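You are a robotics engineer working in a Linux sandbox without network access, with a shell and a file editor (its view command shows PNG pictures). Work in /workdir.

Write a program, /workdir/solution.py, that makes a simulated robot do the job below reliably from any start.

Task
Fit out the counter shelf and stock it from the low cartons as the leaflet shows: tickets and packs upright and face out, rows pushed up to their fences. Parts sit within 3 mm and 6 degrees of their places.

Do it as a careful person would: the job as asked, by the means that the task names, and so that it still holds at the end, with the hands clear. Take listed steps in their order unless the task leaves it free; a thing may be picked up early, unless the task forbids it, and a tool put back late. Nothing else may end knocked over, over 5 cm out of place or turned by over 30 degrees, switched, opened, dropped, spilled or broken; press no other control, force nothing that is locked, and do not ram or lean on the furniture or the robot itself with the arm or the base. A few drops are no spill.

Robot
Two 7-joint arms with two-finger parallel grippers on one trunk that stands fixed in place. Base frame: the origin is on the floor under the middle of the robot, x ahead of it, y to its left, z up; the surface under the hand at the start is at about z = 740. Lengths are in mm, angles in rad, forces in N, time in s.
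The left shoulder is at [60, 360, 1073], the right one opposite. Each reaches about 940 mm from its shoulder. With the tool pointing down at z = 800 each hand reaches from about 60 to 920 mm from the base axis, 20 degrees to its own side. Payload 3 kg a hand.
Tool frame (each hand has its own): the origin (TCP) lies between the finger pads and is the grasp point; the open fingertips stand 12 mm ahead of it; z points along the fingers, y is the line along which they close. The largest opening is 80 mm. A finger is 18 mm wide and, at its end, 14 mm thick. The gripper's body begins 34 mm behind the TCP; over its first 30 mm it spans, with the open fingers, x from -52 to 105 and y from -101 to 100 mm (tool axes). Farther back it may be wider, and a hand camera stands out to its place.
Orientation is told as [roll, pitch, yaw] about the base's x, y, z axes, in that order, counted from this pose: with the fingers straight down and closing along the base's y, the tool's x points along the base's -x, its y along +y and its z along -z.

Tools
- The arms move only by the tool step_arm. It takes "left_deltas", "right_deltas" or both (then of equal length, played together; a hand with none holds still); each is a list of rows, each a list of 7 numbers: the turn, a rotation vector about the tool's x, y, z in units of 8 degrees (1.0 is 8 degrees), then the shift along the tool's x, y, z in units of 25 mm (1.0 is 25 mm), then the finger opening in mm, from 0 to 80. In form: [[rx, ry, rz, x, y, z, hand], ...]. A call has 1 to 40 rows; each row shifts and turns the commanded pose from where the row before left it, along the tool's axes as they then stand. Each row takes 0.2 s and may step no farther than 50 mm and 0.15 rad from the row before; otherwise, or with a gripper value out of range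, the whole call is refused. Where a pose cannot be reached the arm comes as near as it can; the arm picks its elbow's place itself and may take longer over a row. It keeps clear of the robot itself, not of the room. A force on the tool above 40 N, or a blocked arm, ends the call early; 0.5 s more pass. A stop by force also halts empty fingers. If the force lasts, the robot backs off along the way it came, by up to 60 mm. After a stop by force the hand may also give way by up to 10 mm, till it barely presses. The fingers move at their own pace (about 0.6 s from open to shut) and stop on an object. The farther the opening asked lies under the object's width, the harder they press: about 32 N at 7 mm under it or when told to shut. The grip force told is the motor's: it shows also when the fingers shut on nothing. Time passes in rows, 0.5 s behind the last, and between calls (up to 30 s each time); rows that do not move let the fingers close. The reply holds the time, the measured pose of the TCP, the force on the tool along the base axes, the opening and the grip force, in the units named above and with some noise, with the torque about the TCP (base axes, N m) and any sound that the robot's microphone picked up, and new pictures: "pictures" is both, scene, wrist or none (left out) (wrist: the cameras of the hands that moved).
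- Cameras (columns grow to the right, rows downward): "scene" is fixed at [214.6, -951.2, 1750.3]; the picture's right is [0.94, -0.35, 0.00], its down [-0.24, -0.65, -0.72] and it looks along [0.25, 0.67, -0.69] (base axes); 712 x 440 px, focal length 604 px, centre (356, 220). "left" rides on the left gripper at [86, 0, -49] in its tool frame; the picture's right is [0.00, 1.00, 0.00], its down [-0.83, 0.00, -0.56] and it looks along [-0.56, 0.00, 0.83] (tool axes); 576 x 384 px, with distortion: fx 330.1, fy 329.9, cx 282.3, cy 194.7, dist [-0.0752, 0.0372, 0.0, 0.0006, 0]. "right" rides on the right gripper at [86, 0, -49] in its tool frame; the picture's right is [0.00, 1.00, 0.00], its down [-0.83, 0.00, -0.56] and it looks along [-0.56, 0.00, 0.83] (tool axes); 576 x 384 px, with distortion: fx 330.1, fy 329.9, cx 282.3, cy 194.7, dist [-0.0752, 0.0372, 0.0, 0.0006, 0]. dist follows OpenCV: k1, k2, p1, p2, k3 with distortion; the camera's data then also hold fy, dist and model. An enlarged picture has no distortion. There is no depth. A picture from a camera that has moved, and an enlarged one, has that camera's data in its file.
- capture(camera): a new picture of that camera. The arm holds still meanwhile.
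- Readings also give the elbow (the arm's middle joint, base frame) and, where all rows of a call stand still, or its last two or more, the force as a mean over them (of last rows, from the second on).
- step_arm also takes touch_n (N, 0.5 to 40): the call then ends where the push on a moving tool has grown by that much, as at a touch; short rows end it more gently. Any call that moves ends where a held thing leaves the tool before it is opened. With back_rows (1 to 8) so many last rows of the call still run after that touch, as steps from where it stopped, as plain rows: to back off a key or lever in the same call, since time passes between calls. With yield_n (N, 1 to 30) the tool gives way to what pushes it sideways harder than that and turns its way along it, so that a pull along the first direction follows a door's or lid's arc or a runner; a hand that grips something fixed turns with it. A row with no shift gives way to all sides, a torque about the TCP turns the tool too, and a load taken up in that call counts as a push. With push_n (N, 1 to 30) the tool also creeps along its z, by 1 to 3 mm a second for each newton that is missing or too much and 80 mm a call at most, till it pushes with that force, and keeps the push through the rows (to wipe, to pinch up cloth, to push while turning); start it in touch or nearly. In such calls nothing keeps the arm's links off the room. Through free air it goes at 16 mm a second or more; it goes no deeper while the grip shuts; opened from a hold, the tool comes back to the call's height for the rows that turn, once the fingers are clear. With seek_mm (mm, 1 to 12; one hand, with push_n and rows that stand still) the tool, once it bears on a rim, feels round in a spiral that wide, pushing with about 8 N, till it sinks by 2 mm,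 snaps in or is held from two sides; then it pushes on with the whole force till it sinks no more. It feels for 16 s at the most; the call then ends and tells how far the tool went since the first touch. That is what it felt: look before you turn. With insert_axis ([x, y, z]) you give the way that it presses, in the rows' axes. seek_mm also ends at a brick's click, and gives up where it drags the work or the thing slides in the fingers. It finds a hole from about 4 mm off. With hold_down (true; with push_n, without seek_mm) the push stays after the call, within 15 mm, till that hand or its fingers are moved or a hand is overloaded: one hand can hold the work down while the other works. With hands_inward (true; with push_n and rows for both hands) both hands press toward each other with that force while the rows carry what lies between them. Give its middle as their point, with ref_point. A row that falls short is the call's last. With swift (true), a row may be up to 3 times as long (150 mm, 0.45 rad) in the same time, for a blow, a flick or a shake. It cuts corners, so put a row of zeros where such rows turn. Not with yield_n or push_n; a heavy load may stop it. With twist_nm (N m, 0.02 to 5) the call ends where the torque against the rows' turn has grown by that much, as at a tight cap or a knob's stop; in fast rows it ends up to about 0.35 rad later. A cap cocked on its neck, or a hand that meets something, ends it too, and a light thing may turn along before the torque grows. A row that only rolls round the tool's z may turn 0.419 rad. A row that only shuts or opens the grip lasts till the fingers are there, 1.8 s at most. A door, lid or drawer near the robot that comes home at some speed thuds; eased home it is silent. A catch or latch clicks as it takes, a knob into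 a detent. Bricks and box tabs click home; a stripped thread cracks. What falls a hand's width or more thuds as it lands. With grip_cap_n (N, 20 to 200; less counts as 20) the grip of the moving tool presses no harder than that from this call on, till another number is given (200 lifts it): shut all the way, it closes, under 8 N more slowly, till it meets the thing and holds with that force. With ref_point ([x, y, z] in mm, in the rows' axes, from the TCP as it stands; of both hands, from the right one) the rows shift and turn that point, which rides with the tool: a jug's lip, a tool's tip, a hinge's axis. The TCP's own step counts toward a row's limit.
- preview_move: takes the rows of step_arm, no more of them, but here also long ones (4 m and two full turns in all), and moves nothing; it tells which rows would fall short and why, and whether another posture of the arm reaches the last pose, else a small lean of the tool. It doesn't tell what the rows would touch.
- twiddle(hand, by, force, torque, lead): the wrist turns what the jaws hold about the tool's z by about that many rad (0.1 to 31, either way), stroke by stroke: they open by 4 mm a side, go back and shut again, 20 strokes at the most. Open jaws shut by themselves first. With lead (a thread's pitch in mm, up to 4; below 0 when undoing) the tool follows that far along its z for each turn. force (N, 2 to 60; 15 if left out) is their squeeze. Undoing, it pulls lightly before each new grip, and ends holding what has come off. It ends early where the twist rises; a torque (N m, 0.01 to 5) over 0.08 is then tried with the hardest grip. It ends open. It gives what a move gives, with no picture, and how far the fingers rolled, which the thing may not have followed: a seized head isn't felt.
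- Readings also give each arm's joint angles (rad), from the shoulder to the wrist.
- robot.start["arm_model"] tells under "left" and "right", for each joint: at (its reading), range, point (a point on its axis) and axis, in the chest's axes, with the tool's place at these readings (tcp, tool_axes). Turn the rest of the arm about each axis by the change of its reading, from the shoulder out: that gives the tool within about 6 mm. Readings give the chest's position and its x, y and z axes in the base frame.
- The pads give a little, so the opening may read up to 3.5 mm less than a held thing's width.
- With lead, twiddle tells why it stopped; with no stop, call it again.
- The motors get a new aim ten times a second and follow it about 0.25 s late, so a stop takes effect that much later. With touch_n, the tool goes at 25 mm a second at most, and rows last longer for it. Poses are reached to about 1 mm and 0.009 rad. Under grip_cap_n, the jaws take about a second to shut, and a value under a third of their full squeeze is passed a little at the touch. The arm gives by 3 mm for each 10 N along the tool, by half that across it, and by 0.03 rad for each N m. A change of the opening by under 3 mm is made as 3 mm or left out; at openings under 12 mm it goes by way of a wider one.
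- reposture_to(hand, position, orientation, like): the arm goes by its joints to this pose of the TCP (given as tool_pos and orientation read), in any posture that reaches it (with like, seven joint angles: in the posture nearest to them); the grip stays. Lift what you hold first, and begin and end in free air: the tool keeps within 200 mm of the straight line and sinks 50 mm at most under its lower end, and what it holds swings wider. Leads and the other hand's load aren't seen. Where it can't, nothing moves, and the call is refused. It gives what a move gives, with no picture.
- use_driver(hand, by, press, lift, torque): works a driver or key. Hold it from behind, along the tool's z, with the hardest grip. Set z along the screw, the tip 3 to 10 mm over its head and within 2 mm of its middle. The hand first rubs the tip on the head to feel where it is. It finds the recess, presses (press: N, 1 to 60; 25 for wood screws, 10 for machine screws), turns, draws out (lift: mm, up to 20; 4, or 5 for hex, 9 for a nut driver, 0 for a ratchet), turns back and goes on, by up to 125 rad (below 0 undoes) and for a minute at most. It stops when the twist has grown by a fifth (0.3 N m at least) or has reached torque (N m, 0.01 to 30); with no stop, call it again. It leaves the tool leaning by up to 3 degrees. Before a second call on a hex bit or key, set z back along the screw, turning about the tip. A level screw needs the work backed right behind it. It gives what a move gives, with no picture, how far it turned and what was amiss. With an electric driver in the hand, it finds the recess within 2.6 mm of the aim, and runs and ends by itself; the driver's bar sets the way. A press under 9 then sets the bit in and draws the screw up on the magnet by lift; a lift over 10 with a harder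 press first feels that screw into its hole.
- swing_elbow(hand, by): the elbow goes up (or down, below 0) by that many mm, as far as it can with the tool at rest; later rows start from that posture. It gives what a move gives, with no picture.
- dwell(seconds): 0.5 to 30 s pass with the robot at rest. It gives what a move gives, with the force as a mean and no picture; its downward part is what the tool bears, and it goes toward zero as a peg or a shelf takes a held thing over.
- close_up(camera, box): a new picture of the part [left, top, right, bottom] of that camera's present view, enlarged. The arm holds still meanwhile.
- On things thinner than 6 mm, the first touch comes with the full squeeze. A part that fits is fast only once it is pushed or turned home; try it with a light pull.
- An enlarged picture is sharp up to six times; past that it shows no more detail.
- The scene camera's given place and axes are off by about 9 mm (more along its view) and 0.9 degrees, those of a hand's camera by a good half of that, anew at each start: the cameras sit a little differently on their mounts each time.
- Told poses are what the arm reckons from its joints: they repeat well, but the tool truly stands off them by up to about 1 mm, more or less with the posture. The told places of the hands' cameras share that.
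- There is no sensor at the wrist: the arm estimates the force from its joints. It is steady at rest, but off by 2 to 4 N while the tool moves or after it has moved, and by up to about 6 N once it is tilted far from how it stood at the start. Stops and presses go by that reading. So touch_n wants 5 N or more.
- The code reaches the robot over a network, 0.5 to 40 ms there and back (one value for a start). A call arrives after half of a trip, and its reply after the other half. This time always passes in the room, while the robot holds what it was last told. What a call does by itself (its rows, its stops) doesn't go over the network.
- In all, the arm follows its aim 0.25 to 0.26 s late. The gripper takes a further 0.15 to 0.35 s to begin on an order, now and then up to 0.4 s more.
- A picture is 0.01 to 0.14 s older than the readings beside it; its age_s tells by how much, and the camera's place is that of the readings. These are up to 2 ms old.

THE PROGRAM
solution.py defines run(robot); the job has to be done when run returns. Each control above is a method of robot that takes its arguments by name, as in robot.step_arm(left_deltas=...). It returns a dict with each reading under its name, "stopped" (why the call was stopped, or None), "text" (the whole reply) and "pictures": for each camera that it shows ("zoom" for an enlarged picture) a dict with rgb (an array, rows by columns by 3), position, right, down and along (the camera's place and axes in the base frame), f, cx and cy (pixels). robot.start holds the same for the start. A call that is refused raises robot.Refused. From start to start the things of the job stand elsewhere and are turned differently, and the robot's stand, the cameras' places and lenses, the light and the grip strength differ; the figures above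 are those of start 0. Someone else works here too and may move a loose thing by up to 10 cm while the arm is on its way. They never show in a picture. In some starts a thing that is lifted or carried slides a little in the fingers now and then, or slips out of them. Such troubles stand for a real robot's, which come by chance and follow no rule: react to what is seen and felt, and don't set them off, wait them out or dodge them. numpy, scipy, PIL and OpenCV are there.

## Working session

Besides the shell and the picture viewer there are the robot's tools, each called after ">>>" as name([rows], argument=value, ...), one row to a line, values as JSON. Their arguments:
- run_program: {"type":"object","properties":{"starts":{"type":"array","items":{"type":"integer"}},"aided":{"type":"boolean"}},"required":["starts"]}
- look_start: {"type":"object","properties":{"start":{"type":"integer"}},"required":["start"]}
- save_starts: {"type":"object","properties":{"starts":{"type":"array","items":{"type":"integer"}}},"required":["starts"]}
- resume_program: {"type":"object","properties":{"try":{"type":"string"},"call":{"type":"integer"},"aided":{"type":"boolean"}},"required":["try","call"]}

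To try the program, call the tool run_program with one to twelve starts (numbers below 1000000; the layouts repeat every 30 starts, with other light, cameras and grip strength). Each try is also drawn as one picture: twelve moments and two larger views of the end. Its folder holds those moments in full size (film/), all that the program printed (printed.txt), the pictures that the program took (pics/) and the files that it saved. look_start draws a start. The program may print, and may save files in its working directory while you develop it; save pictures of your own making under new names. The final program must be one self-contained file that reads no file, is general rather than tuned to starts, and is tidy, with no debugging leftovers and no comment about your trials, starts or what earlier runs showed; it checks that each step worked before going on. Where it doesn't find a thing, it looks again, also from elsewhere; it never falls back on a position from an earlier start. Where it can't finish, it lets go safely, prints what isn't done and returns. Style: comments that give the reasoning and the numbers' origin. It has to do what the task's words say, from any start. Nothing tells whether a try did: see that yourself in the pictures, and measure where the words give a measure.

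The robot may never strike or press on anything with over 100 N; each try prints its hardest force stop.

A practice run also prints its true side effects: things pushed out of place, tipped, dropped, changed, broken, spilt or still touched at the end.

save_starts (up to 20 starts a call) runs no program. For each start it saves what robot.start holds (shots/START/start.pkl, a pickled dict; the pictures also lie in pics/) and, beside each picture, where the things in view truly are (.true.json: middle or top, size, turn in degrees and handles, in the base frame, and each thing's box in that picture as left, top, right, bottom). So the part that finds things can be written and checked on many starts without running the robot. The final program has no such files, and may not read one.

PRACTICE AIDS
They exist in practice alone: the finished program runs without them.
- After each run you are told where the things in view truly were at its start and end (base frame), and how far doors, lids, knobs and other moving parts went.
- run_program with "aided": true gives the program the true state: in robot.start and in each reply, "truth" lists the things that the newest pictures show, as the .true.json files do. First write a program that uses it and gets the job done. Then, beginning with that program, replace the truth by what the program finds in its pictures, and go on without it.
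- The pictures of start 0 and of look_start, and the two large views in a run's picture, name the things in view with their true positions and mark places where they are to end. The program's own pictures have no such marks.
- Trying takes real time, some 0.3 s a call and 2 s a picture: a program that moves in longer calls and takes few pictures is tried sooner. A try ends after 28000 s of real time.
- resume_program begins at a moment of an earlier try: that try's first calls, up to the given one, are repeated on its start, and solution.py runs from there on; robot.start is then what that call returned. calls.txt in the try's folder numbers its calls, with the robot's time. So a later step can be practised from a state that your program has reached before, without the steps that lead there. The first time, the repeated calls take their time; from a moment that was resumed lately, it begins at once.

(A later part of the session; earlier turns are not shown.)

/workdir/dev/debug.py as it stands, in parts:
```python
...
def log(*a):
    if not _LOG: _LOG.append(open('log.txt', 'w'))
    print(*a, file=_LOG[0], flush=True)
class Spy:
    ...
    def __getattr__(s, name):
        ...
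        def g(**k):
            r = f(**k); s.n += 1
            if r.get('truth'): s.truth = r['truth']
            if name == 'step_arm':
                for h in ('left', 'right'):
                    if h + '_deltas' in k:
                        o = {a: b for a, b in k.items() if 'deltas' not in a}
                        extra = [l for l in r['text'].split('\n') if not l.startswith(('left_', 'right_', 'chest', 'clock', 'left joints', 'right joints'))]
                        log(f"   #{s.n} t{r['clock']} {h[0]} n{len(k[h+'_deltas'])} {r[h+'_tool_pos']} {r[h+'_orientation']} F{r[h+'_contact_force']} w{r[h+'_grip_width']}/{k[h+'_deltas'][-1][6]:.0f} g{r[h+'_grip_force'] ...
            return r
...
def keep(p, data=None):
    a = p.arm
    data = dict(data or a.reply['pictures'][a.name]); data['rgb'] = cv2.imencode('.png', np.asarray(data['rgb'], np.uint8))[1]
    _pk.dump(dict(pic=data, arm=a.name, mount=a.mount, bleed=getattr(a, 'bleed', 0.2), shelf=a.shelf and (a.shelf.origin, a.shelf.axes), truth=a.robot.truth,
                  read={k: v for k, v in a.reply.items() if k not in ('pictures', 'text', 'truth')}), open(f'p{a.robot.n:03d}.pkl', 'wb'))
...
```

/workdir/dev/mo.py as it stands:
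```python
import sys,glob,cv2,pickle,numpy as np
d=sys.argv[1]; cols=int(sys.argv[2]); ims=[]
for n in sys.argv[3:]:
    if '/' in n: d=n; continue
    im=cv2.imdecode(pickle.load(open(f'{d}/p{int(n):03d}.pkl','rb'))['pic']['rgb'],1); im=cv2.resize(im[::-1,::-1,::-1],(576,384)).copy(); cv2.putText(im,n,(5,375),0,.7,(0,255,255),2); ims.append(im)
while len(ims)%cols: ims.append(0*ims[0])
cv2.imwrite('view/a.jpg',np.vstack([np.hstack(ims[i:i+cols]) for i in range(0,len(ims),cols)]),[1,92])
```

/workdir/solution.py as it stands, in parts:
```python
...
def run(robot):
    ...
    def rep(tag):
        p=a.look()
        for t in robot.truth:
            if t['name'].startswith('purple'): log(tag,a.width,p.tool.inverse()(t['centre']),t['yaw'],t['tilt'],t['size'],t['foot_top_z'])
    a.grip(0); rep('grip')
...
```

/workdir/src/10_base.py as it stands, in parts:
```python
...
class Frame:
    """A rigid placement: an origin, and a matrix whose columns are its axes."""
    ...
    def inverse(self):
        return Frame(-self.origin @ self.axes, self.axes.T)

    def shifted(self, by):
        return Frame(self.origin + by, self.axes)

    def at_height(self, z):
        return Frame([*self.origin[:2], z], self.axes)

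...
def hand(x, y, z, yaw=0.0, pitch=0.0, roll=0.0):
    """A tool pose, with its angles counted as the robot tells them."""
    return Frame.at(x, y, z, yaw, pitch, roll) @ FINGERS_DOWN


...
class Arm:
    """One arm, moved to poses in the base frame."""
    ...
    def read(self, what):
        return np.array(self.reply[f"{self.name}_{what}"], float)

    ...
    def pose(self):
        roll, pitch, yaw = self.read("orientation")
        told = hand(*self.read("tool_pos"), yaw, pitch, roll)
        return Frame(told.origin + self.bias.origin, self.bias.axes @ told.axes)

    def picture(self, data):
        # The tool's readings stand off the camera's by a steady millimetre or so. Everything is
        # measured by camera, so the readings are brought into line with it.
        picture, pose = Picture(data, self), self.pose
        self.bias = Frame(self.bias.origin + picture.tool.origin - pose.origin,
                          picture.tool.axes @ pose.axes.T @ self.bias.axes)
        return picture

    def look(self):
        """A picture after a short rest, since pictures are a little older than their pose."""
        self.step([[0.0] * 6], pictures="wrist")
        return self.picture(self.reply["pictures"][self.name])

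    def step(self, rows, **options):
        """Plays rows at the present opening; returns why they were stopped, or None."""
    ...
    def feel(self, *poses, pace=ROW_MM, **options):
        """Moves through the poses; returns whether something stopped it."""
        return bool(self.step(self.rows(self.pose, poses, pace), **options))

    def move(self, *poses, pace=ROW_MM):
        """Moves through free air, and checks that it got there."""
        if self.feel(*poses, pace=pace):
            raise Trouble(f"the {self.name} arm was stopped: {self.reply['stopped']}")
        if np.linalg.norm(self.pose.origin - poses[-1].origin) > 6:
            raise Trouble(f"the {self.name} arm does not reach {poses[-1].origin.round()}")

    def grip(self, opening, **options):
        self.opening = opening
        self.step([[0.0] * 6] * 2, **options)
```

>>> resume_program(try="runs/009_start4", call=152, aided=true)

```text
start 4: the program ran to its end; ended at 225 s after 17 calls; force stops 0; side effects: none; picture: runs/010_start4/film.png
truly, at the start (base frame, mm): lane divider middle [363.0, 100.0, 774.0], turned -90.0 degrees; lane divider middle [363.0, -100.0, 774.0], turned -90.0 degrees; lane divider middle [394.0, 100.0, 774.0], turned -90.0 degrees; lane divider middle [394.0, -100.0, 774.0], turned -90.0 degrees; long front fence middle [332.0, 149.0, 767.0], turned -90.0 degrees; blue price ticket middle [301.0, -125.0, 771.0], turned -90.0 degrees; short front fence middle [332.0, 0.0, 767.0], turned -90.0 degrees; yellow price ticket middle [301.0, 125.0, 771.0], turned -90.0 degrees; long front fence middle [332.0, -149.0, 767.0], turned -90.0 degrees; purple price ticket middle [301.0, 0.0, 771.0], turned -90.0 degrees; lavender wipes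 pack middle [386.0, 331.0, 787.0], turned -76.0 degrees; pocket wipes pack middle [448.0, 344.0, 777.0], turned -79.0 degrees; travel wipes pack middle [509.0, 358.0, 776.0], turned -76.0 degrees; lavender wipes pack middle [571.0, 372.0, 787.0], turned 102.0 degrees; pocket wipes pack middle [632.0, 386.0, 777.0], turned -75.0 degrees; travel wipes pack middle [354.0, -328.0, 776.0], turned -91.0 degrees
truly, at the end (base frame, mm): lane divider middle [543.0, 204.0, 784.0], turned 0.0 degrees; lane divider middle [543.0, -56.0, 784.0], turned -180.0 degrees; lane divider middle [543.0, 54.0, 784.0], turned 0.0 degrees; lane divider middle [543.0, -206.0, 784.0], turned -180.0 degrees; long front fence middle [464.0, 130.0, 777.0], turned -90.0 degrees; blue price ticket middle [305.0, -125.0, 771.0], turned -90.0 degrees; short front fence middle [465.0, 0.0, 778.0], turned -90.0 degrees; yellow price ticket middle [303.0, 125.0, 771.0], turned -90.0 degrees; long front fence middle [466.0, -131.0, 777.0], turned -90.0 degrees; purple price ticket middle [409.0, -123.0, 755.0], turned -90.0 degrees; lavender wipes pack middle [386.0, 331.0, 787.0], turned -76.0 degrees; pocket wipes pack middle [448.0, 344.0, 777.0], turned -79.0 degrees; travel wipes pack middle [509.0, 358.0, 776.0], turned -76.0 degrees; lavender wipes pack middle [571.0, 372.0, 787.0], turned 102.0 degrees; pocket wipes pack middle [632.0, 386.0, 777.0], turned -75.0 degrees; travel wipes pack middle [354.0, -328.0, 776.0], turned -91.0 degrees
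```

```bash
cd /workdir; d=$(ls -d runs/*|tail -1); grep -v '^   #' $d/log.txt; grep stopped $d/log.txt
```

```text
grip 3.1 [ 0.57 -0.52 18.17] -90.0 0 [80.0, 3.0, 51.0] [746.0, 797.0]
lift15 1.6 [ 0.49  0.06 32.91] -90.0 0 [80.0, 3.0, 51.0] [746.0, 797.0]
lift 1.6 [ 0.66 -0.56 33.07] -90.0 1 [80.0, 3.0, 51.0] [821.0, 872.0]
wait 1.6 [ 0.67 -0.46 32.98] -90.0 1 [80.0, 3.0, 51.0] [821.0, 872.0]
wait 1.6 [ 0.67 -0.47 32.98] -90.0 0 [80.0, 3.0, 51.0] [821.0, 872.0]
wait 1.6 [ 0.66 -0.47 32.97] -90.0 0 [80.0, 3.0, 51.0] [821.0, 872.0]
over 0.0 [ -7.52  31.83 124.87] -90.0 121 [80.0, 3.0, 51.0] [740.0, 769.0]
down 0.0 [-7.17 30.53 69.66] -90.0 121 [80.0, 3.0, 51.0] [740.0, 769.0]
   #14 t222.3 r n5 [441.0, -131.6, 880.2] [0.002, -0.003, 1.571] F[4.4, 1.6, -0.6] w0.0/0 g34.4  stopped in row 5 (right hand): the held thing left the tool; the commanded pose is now the measured one
```

```bash
cd /workdir; cat > dev/exp2.py <<'E'
def run(robot):
    robot=Spy(robot)
    r=robot.step_arm(right_deltas=[[0]*6+[22]],left_deltas=[[0]*6+[16]],pictures='both'); robot.start=r
    a=Arm(robot,'right'); a.opening=22; L=Arm(robot,'left')
    def rep(tag,name='purple'):
        p=a.look()
        for t in robot.truth:
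            if t['name'].startswith(name) and np.linalg.norm(p.tool.inverse()(t['centre']))<150: log(tag,robot.n,a.width,p.tool.inverse()(t['centre']),t['yaw'],t['tilt'],t['foot_top_z'])
    a.move(a.pose.shifted([0,0,-15]))
    a.grip(0); rep('grip')
    a.move(a.pose.shifted([0,0,15]),pace=8); rep('lift15')
    a.feel(a.pose.at_height(850)); rep('lift')
    a.feel(hand(440,-130,850,1.571)); rep('over')
    a.feel(hand(439.9,-129.3,820,1.571)); rep('down')
    a.feel(a.pose.at_height(780),touch_n=6,pace=2); rep('touch')
    a.step([[0]*6]*3,push_n=8,seek_mm=3); rep('seek')
    a.grip(12); a.move(a.pose.at_height(860))
    for name,v in(('yellow',0),('blue',130)):
        t=[t for t in robot.truth if t['name'].startswith(name)][0]
        g=hand(*t['centre'][:2],775,1.571); a.opening=20; a.move(g.at_height(860),g.at_height(842)); a.look(); a.move(g); a.grip(0); rep('grip',name)
        a.move(a.pose.shifted([0,0,15]),pace=8); a.feel(a.pose.at_height(850),hand(439.9,v+.7,850,1.571),hand(439.9,v+.7,805,1.571)); rep('down',name)
        a.feel(a.pose.at_height(780),touch_n=6,pace=2); rep('touch',name)
        a.step([[0]*6]*3,push_n=8,seek_mm=3); rep('seek',name)
        a.grip(12); a.move(a.pose.at_height(860))
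    a.move(hand(380,-410,1050,0.8))
    a=L
    T=[t for t in robot.truth if 'pack' in t['name']]
    for t in T[:3]:
        log('==',t)
        top=t['foot_top_z'][1]; g=hand(*t['centre'][:2],top,np.radians(t['yaw']))
        a.opening=t['size'][1]+12; op=a.opening
        a.move(a.pose.at_height(max(a.pose.origin[2],900)),g.at_height(900),g.at_height(top+60)); a.look()
        for x,z in [(0,8),(0,4),(0,0),(0,-5),(0,-10),(t['size'][0]/2-20,-10),(t['size'][0]/2-10,-10),(t['size'][0]/2,-10),(t['size'][0]/2+6,-10)]:
            a.feel(g@Frame([x,0,-z]),touch_n=8); a.grip(0,grip_cap_n=20); log('width',x,z,a.width,a.read('grip_force'))
            if (x,z)==(0,-10): a.look()
            a.grip(op)
        a.move(g.at_height(900))
E
cat src/10_base.py src/20_shelf.py dev/debug.py dev/exp2.py > solution.py
```

```text
(no output)
```

>>> resume_program(try="runs/009_start4", call=152, aided=true)

```text
start 4: the program crashed; ended at 254 s after 32 calls; force stops 0; side effects: none; picture: runs/011_start4/film.png
truly, at the start (base frame, mm): lane divider middle [363.0, 100.0, 774.0], turned -90.0 degrees; lane divider middle [363.0, -100.0, 774.0], turned -90.0 degrees; lane divider middle [394.0, 100.0, 774.0], turned -90.0 degrees; lane divider middle [394.0, -100.0, 774.0], turned -90.0 degrees; long front fence middle [332.0, 149.0, 767.0], turned -90.0 degrees; blue price ticket middle [301.0, -125.0, 771.0], turned -90.0 degrees; short front fence middle [332.0, 0.0, 767.0], turned -90.0 degrees; yellow price ticket middle [301.0, 125.0, 771.0], turned -90.0 degrees; long front fence middle [332.0, -149.0, 767.0], turned -90.0 degrees; purple price ticket middle [301.0, 0.0, 771.0], turned -90.0 degrees; lavender wipes pack middle [386.0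, 331.0, 787.0], turned -76.0 degrees; pocket wipes pack middle [448.0, 344.0, 777.0], turned -79.0 degrees; travel wipes pack middle [509.0, 358.0, 776.0], turned -76.0 degrees; lavender wipes pack middle [571.0, 372.0, 787.0], turned 102.0 degrees; pocket wipes pack middle [632.0, 386.0, 777.0], turned -75.0 degrees; travel wipes pack middle [354.0, -328.0, 776.0], turned -91.0 degrees
truly, at the end (base frame, mm): lane divider middle [543.0, 204.0, 784.0], turned 0.0 degrees; lane divider middle [543.0, -56.0, 784.0], turned -180.0 degrees; lane divider middle [543.0, 54.0, 784.0], turned 0.0 degrees; lane divider middle [543.0, -206.0, 784.0], turned -180.0 degrees; long front fence middle [464.0, 130.0, 777.0], turned -90.0 degrees; blue price ticket middle [305.0, -125.0, 771.0], turned -90.0 degrees; short front fence middle [466.0, 0.0, 778.0], turned -90.0 degrees; yellow price ticket middle [440.0, -1.0, 782.0], turned -90.0 degrees; long front fence middle [466.0, -131.0, 777.0], turned -90.0 degrees; purple price ticket middle [442.0, -131.0, 781.0], turned -90.0 degrees; lavender wipes pack middle [386.0, 331.0, 787.0], turned -76.0 degrees; pocket wipes pack middle [448.0, 344.0, 777.0], turned -79.0 degrees; travel wipes pack middle [509.0, 358.0, 776.0], turned -76.0 degrees; lavender wipes pack middle [571.0, 372.0, 787.0], turned 102.0 degrees; pocket wipes pack middle [632.0, 386.0, 777.0], turned -75.0 degrees; travel wipes pack middle [354.0, -328.0, 776.0], turned -91.0 degrees
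Traceback (most recent call last):
  File "solution.py", line 503, in run
    t=[t for t in robot.truth if t['name'].startswith(name)][0]
      ~~~~~~~~~~~~~~~~~~~~~~~~~~~~~~~~~~~~~~~~~~~~~~~~~~~~~~^^^
IndexError: list index out of range
```

```bash
cd /workdir; d=$(ls -d runs/*|tail -1); grep -v '^   #' $d/log.txt | tr '\n' ';'; grep stopped $d/log.txt | cut -c1-220
```

```text
grip 4 3.1 [0.58 0.06 4.06] -90.0 0 [746.0, 797.0];lift15 6 3.1 [0.09 0.02 3.68] -90.0 0 [760.0, 812.0];lift 8 3.1 [-0.02 -0.08  3.96] -90.0 0 [822.0, 873.0];over 10 3.1 [ 0.63 -0.13  3.92] -90.0 1 [821.0, 872.0];down 12 3.1 [ 0.21 -0.15  3.45] -90.0 0 [791.0, 842.0];touch 14 3.1 [0.61 0.06 4.05] -90.0 0 [756.0, 807.0];seek 16 3.1 [ 0.83 -0.02  2.89] -91.0 0 [756.0, 807.0];grip 23 3.1 [ 0.18 -0.11  4.07] -90.0 0 [746.0, 797.0];down 26 3.1 [0.38 0.17 3.97] -90.0 0 [776.0, 827.0];touch 28 3.1 [ 0.2  -0.63  3.89] -90.0 0 [764.0, 815.0];seek 30 3.1 [0.52 0.19 3.1 ] -90.0 0 [756.0, 807.0];   #13 t223.2 r n21 [440.4, -129.9, 785.4] [-0.002, -0.003, 1.569] F[3.5, -0.6, -1.1] w3.1/0 g44.0 {'touch_n': 6} stopped in row 21 (right hand): the force on the tool changed by as much as was asked; the commanded pose 
   #15 t229.6 r n3 [440.3, -130.9, 785.1] [0.004, -0.006, 1.562] F[3.3, 2.3, -1.3] w3.1/0 g44.1 {'push_n': 8, 'seek_mm': 3} the right tool went since the first touch: [-0.2, -1.0, -0.1] stopped in row 3 (right hand): it 
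   #27 t245.8 r n13 [440.6, 0.2, 792.8] [-0.002, 0.0, 1.571] F[3.7, 1.2, 0.8] w3.1/0 g44.3 {'touch_n': 6} stopped in row 9 (right hand): the force on the tool changed by as much as was asked; the commanded pose now lies 
   #29 t250.2 r n3 [439.5, -0.6, 785.3] [-0.005, -0.002, 1.573] F[4.3, 1.2, 0.4] w3.1/0 g43.9 {'push_n': 8, 'seek_mm': 3} the right tool went since the first touch: [-1.1, -1.3, -7.6] stopped in row 3 (right hand): it sa
```

```bash
cd /workdir
cat > dev/exp2.py <<'E'
def run(robot):
    robot=Spy(robot)
    r=robot.step_arm(right_deltas=[[0]*6+[22]],left_deltas=[[0]*6+[16]],pictures='both'); robot.start=r
    a=Arm(robot,'right'); a.opening=22; L=Arm(robot,'left')
    a.move(a.pose.at_height(900),hand(380,-410,1050,0.8)); a.look()
    a=L
    T=[t for t in robot.truth if 'pack' in t['name']]
    for t in T[:3]:
        log('==',t)
        top=t['foot_top_z'][1]; g=hand(*t['centre'][:2],top,np.radians(t['yaw']))
        a.opening=t['size'][1]+12; op=a.opening
        a.move(a.pose.at_height(max(a.pose.origin[2],900)),g.at_height(900),g.at_height(top+60)); a.look(); log(robot.n)
        for x,z in [(0,8),(0,4),(0,0),(0,-5),(0,-10),(t['size'][0]/2-20,-10),(t['size'][0]/2-10,-10),(t['size'][0]/2-3,-10),(t['size'][0]/2+4,-10)]:
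            a.feel(g@Frame([x,0,-z]),touch_n=8); a.grip(0,grip_cap_n=20); log('width',x,z,a.width,a.read('grip_force'))
            if (x,z)==(0,-10): a.look(); log(robot.n)
            a.grip(op)
        a.move(g.at_height(900))
    a.opening=0
    a.move(hand(400,150,950,0)); R=Arm(robot,'right'); R.step([[0]*6]); R.move(hand(400,-120,960,1.57,-0.9)); a.move(hand(400,150,950,-1.57)); R.look(); log(robot.n, a.pose.origin)
    r=robot.close_up(camera='right',box=[144,96,432,288]); keep(R.picture(r['pictures']['zoom']),r['pictures']['zoom'])
    a.move(hand(400,150,950,0)); R.look(); log(robot.n, a.pose.origin)
E
cat src/10_base.py src/20_shelf.py dev/debug.py dev/exp2.py > solution.py
```

```text
(no output)
```

>>> resume_program(try="runs/009_start4", call=152, aided=true)

```text
start 4: the program ran to its end; ended at 372 s after 104 calls; force stops 0; side effects: none; picture: runs/012_start4/film.png
truly, at the start (base frame, mm): lane divider middle [363.0, 100.0, 774.0], turned -90.0 degrees; lane divider middle [363.0, -100.0, 774.0], turned -90.0 degrees; lane divider middle [394.0, 100.0, 774.0], turned -90.0 degrees; lane divider middle [394.0, -100.0, 774.0], turned -90.0 degrees; long front fence middle [332.0, 149.0, 767.0], turned -90.0 degrees; blue price ticket middle [301.0, -125.0, 771.0], turned -90.0 degrees; short front fence middle [332.0, 0.0, 767.0], turned -90.0 degrees; yellow price ticket middle [301.0, 125.0, 771.0], turned -90.0 degrees; long front fence middle [332.0, -149.0, 767.0], turned -90.0 degrees; purple price ticket middle [301.0, 0.0, 771.0], turned -90.0 degrees; lavender wipes pack middle [386.0, 331.0, 787.0], turned -76.0 degrees; pocket wipes pack middle [448.0, 344.0, 777.0], turned -79.0 degrees; travel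 wipes pack middle [509.0, 358.0, 776.0], turned -76.0 degrees; lavender wipes pack middle [571.0, 372.0, 787.0], turned 102.0 degrees; pocket wipes pack middle [632.0, 386.0, 777.0], turned -75.0 degrees; travel wipes pack middle [354.0, -328.0, 776.0], turned -91.0 degrees
truly, at the end (base frame, mm): lane divider middle [543.0, 204.0, 784.0], turned 0.0 degrees; lane divider middle [543.0, -56.0, 784.0], turned -180.0 degrees; lane divider middle [543.0, 54.0, 784.0], turned 0.0 degrees; lane divider middle [543.0, -206.0, 784.0], turned -180.0 degrees; long front fence middle [464.0, 130.0, 777.0], turned -90.0 degrees; blue price ticket middle [301.0, -125.0, 771.0], turned -90.0 degrees; short front fence middle [465.0, 0.0, 778.0], turned -90.0 degrees; yellow price ticket middle [303.0, 125.0, 771.0], turned -90.0 degrees; purple price ticket middle [303.0, 0.0, 771.0], turned -90.0 degrees; lavender wipes pack middle [390.0, 315.0, 787.0], turned -74.0 degrees; pocket wipes pack middle [455.0, 321.0, 777.0], turned -81.0 degrees; travel wipes pack middle [515.0, 340.0, 776.0], turned -73.0 degrees; lavender wipes pack middle [572.0, 368.0, 787.0], turned 102.0 degrees; pocket wipes pack middle [633.0, 383.0, 777.0], turned -75.0 degrees; travel wipes pack middle [354.0, -328.0, 776.0], turned -91.0 degrees; lavender wipes pack middle [417.0, -330.0, 787.0], turned -94.0 degrees
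```

```bash
cd /workdir; d=$(ls -d runs/*|tail -1); grep -v '^   #' $d/log.txt | tr '\n' ';'; grep stopped $d/log.txt | cut -c1-220; python3 dev/mo.py $d 3 $(ls $d | grep 'pkl' | sed 's/[^0-9]//g' | tail -9)
```

```text
== {'name': 'lavender wipes pack', 'centre': [386.0, 331.0, 787.0], 'size': [136.0, 30.0, 86.0], 'yaw': -76.0, 'tilt': 0, 'foot_top_z': [744.0, 830.0]};5;width 0 8 0.0 0.5;width 0 4 29.4 17.7;width 0 0 29.8 16.8;width 0 -5 29.8 16.8;width 0 -10 29.8 17.4;20;width 48.0 -10 29.8 17.3;width 58.0 -10 29.8 16.6;width 65.0 -10 0.0 20.3;width 72.0 -10 0.0 34.0;== {'name': 'pocket wipes pack', 'centre': [448.0, 344.0, 777.0], 'size': [100.0, 34.0, 66.0], 'yaw': -79.0, 'tilt': 0, 'foot_top_z': [744.0, 810.0]};36;width 0 8 0.0 32.3;width 0 4 33.5 16.7;width 0 0 33.8 17.7;width 0 -5 33.5 21.4;width 0 -10 33.8 17.7;51;width 30.0 -10 33.8 16.6;width 40.0 -10 0.0 23.5;width 47.0 -10 0.0 4.1;width 54.0 -10 0.0 33.8;== {'name': 'travel wipes pack', 'centre': [509.0, 358.0, 776.0], 'size': [130.0, 36.0, 64.0], 'yaw': -76.0, 'tilt': 0, 'foot_top_z': [744.0, 808.0]};67;width 0 8 0.0 34.1;width 0 4 35.6 17.6;width 0 0 35.6 16.3;width 0 -5 35.6 16.8;width 0 -10 35.6 17.5;82;width 45.0 -10 36.0 16.8;width 55.0 -10 0.0 34.0;width 62.0 -10 0.0 11.5;width 69.0 -10 0.0 0.1;101 [400.24 150.25 949.97];104 [400.64 149.95 950.17];   #7 t221.4 l n2 [388.5, 331.5, 843.2] [0.003, 0.0, -1.323] F[-1.7, -0.6, 1.6] w0.0/0 g0.5 {'grip_cap_n': 20} stopped in row 1 (left hand): the held thing left the tool; the commanded pose is now the measured one
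   #38 t269.0 l n2 [450.0, 343.3, 823.0] [-0.005, 0.002, -1.382] F[0.2, -0.5, 0.0] w0.0/0 g32.3 {'grip_cap_n': 20} stopped in row 2 (left hand): the held thing left the tool; the commanded pose is now the measured one
   #69 t317.2 l n2 [511.6, 357.5, 821.4] [-0.001, 0.002, -1.332] F[0.2, -1.3, 1.4] w0.0/0 g34.1 {'grip_cap_n': 20} stopped in row 2 (left hand): the held thing left the tool; the commanded pose is now the measured one
```

View /workdir/view/a.jpg

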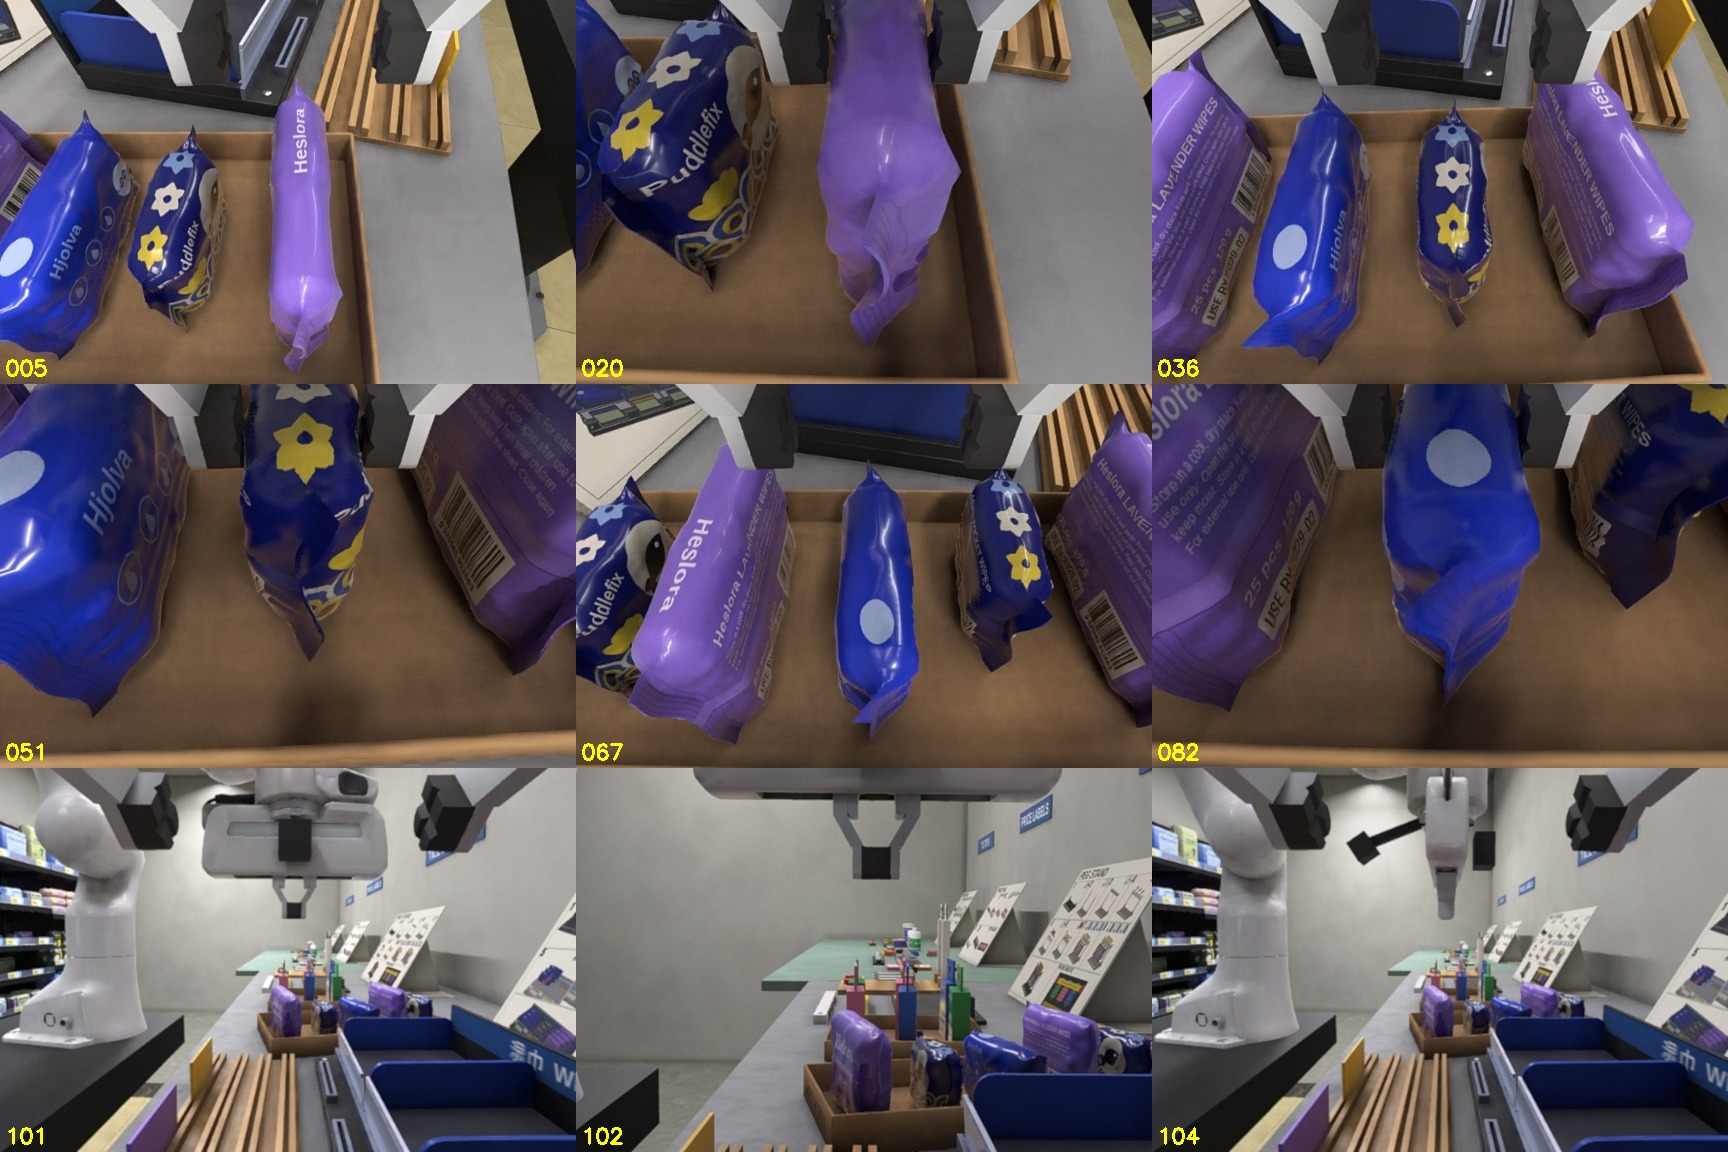

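```bash
cd /workdir && ls . src dev runs && cat src/10_base.py
```

```text
.:
dev
pics
runs
shots
solution.py
src
start0
view

dev:
ba0.py
ba1.py
base.py
chk.py
debug.py
exp1.py
exp2.py
geo.py
m2.py
mo.py
mont.py
quad.py

runs:
002_start1
004_start0
005_start0
006_start4
007_start11
007_start16
007_start20
008_start4
009_start4
010_start4
011_start4
012_start4

src:
10_base.py
20_shelf.py
import cv2
import numpy as np
from scipy.ndimage import gaussian_filter1d, map_coordinates
from scipy.optimize import least_squares
from scipy.spatial.transform import Rotation

# ---------------------------------------------------------------- geometry

UP = np.array([0.0, 0.0, 1.0])


class Frame:
    """A rigid placement: an origin, and a matrix whose columns are its axes."""

    def __init__(self, origin=(0, 0, 0), axes=None):
        self.origin = np.array(origin, float)
        self.axes = np.eye(3) if axes is None else np.array(axes, float)

    @staticmethod
    def at(x=0.0, y=0.0, z=0.0, yaw=0.0, pitch=0.0, roll=0.0):
        return Frame((x, y, z), Rotation.from_euler("xyz", [roll, pitch, yaw]).as_matrix())

    @staticmethod
    def twist(six):
        """From a shift and a rotation vector."""
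        return Frame(six[:3], Rotation.from_rotvec(six[3:]).as_matrix())

    def __matmul__(self, other):
        return Frame(self(other.origin), self.axes @ other.axes)

    def __call__(self, points):
        return np.asarray(points, float) @ self.axes.T + self.origin

    def inverse(self):
        return Frame(-self.origin @ self.axes, self.axes.T)

    def shifted(self, by):
        return Frame(self.origin + by, self.axes)

    def at_height(self, z):
        return Frame([*self.origin[:2], z], self.axes)

    @property
    def yaw(self):
        return np.arctan2(self.axes[1, 0], self.axes[0, 0])


def wrap(angle, period=2 * np.pi):
    return (angle + period / 2) % period - period / 2


def unit(vectors):
    return vectors / (np.linalg.norm(vectors, axis=-1, keepdims=True) + 1e-12)


def hidden(eye, points, boxes):
    """Which points lie behind one of the boxes (frame, half sizes), seen from the eye."""
    behind = np.zeros(len(points), bool)
    for frame, half in boxes:
        into = frame.inverse()
        start = into(eye)
        way = into(points) - start + 1e-9
        a, b = (-np.array(half) - start) / way, (np.array(half) - start) / way
        enter, leave = np.minimum(a, b).max(1), np.maximum(a, b).min(1)
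        behind |= (enter < leave) & (enter < 1) & (leave > 0)
    return behind


class Trouble(Exception):
    """A step did not work out; the text says how."""


# ---------------------------------------------------------------- the robot

FINGERS_DOWN = Frame(axes=np.diag([-1.0, 1.0, -1.0]))   # the tool at roll = pitch = yaw = 0
CAMERA_LEAN = 0.5975                                     # of the hand camera, toward the fingers
CAMERA = Frame([86, 0, -49], np.transpose([[0, 1, 0],
                                           [-np.cos(CAMERA_LEAN), 0, -np.sin(CAMERA_LEAN)],
                                           [-np.sin(CAMERA_LEAN), 0, np.cos(CAMERA_LEAN)]]))
ROW_MM, ROW_RAD, MAX_ROWS = 45.0, 0.14, 40               # a little under step_arm's limits


def hand(x, y, z, yaw=0.0, pitch=0.0, roll=0.0):
    """A tool pose, with its angles counted as the robot tells them."""
    return Frame.at(x, y, z, yaw, pitch, roll) @ FINGERS_DOWN


class Picture:
    """A hand camera's picture. Its pose is the told one, corrected by the arm's mount."""

    def __init__(self, data, arm):
        self.arm, self.width = arm, arm.width
        self.rgb = np.asarray(data["rgb"], np.float32)
        self.grey = self.rgb.mean(2)
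        axes = np.transpose([data["right"], data["down"], data["along"]])
        self.told = Frame(data["position"], Rotation.from_matrix(axes).as_matrix())
        self.tool = self.told @ CAMERA.inverse()
        self.focal = np.array([data["f"], data.get("fy", data["f"])])
        self.centre = np.array([data["cx"], data["cy"]]) - 0.5   # told from the pixel's corner
        self.dist = data.get("dist", np.zeros(5))
        self.size = np.array(self.grey.shape[::-1])

    @property
    def eye(self):
        return self.told(self.arm.mount[:3])

    def project(self, points, mount=None):
        """Pixels of points; those outside the lens's field land far off the picture."""
        camera = self.told @ Frame.twist(self.arm.mount if mount is None else mount)
        q = camera.inverse()(points)
        depth = np.maximum(q[..., 2], 1e-3)
        x, y = np.clip(q[..., 0] / depth, -3, 3), np.clip(q[..., 1] / depth, -3, 3)
        k1, k2, p1, p2, k3 = self.dist
        r = np.minimum(x * x + y * y, 2.0)
        bent = np.stack([x * k + 2 * p1 * x * y + p2 * (r + 2 * x * x),
                         y * k + 2 * p2 * x * y + p1 * (r + 2 * y * y)], -1)
        return self.centre + self.focal * bent

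    def inside(self, pixels, margin=0):
        return np.all((pixels >= margin) & (pixels <= self.size - 1 - margin), -1)

    def fingers(self):
        """Boxes round this hand's own fingers, which hide what is behind them."""
        return [(self.tool @ Frame([0, side * (self.width / 2 + 16), -12]), (15, 20, 28))
                for side in (-1, 1)]

    def sample(self, image, points):
        """The image's values at a grid of points in the room, and which of them are in view."""
        pixels = self.project(points).astype(np.float32)
        values = cv2.remap(image, pixels[..., 0], pixels[..., 1], cv2.INTER_LINEAR,
                           borderMode=cv2.BORDER_REPLICATE)
        return values, self.inside(pixels)


class Arm:
    """One arm, moved to poses in the base frame."""

    def __init__(self, robot, name):
        self.robot, self.name = robot, name
        self.side = 1 if name == "left" else -1
        self.reply = robot.start
        self.opening = 80.0
        self.mount = np.zeros(6)     # how the camera sits off its told pose
        self.shelf = None            # the shelf's frame as this arm reckons it
        self.bias = Frame()
        self.picture(robot.start["pictures"][name])

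    def read(self, what):
        return np.array(self.reply[f"{self.name}_{what}"], float)

    @property
    def width(self):
        return float(self.read("grip_width"))

    @property
    def force(self):
        return self.read("contact_force")

    @property
    def pose(self):
        roll, pitch, yaw = self.read("orientation")
        told = hand(*self.read("tool_pos"), yaw, pitch, roll)
        return Frame(told.origin + self.bias.origin, self.bias.axes @ told.axes)

    def picture(self, data):
        # The tool's readings stand off the camera's by a steady millimetre or so. Everything is
        # measured by camera, so the readings are brought into line with it.
        picture, pose = Picture(data, self), self.pose
        self.bias = Frame(self.bias.origin + picture.tool.origin - pose.origin,
                          picture.tool.axes @ pose.axes.T @ self.bias.axes)
        return picture

    def look(self):
        """A picture after a short rest, since pictures are a little older than their pose."""
        self.step([[0.0] * 6], pictures="wrist")
        return self.picture(self.reply["pictures"][self.name])

    def step(self, rows, **options):
        """Plays rows at the present opening; returns why they were stopped, or None."""
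        rows = [[float(v) for v in row] + [float(self.opening)] for row in rows]
        for first in range(0, len(rows), MAX_ROWS):
            deltas = {f"{self.name}_deltas": rows[first:first + MAX_ROWS]}
            self.reply = self.robot.step_arm(**deltas, **options)
            if self.reply["stopped"]:
                break
        return self.reply["stopped"]

    def angles(self, pose):
        """Roll, pitch and yaw; the yaw is cut where the wrist's joint has its stop."""
        roll, pitch, yaw = Rotation.from_matrix((pose @ FINGERS_DOWN).axes).as_euler("xyz")
        middle = -self.side * 1.0
        return np.array([roll, pitch, middle + wrap(yaw - middle)])

    def rows(self, start, poses, pace=ROW_MM):
        """Rows along straight lines from start through the poses, pace mm at most each."""
        rows, last = [], start
        for goal in poses:
            origin, angles = last.origin, self.angles(last)
            shift, turn = goal.origin - origin, self.angles(goal) - angles
            count = int(max(np.linalg.norm(shift) / pace, np.abs(turn).sum() / ROW_RAD)) + 1
            for share in np.arange(1, count + 1) / count:
                pose = hand(*(origin + share * shift), *(angles + share * turn)[::-1])
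                step = last.inverse() @ pose
                rows.append([*Rotation.from_matrix(step.axes).as_rotvec(degrees=True) / 8,
                             *step.origin / 25])
                last = pose
        return rows

    def feel(self, *poses, pace=ROW_MM, **options):
        """Moves through the poses; returns whether something stopped it."""
        return bool(self.step(self.rows(self.pose, poses, pace), **options))

    def move(self, *poses, pace=ROW_MM):
        """Moves through free air, and checks that it got there."""
        if self.feel(*poses, pace=pace):
            raise Trouble(f"the {self.name} arm was stopped: {self.reply['stopped']}")
        if np.linalg.norm(self.pose.origin - poses[-1].origin) > 6:
            raise Trouble(f"the {self.name} arm does not reach {poses[-1].origin.round()}")

    def grip(self, opening, **options):
        self.opening = opening
        self.step([[0.0] * 6] * 2, **options)
```

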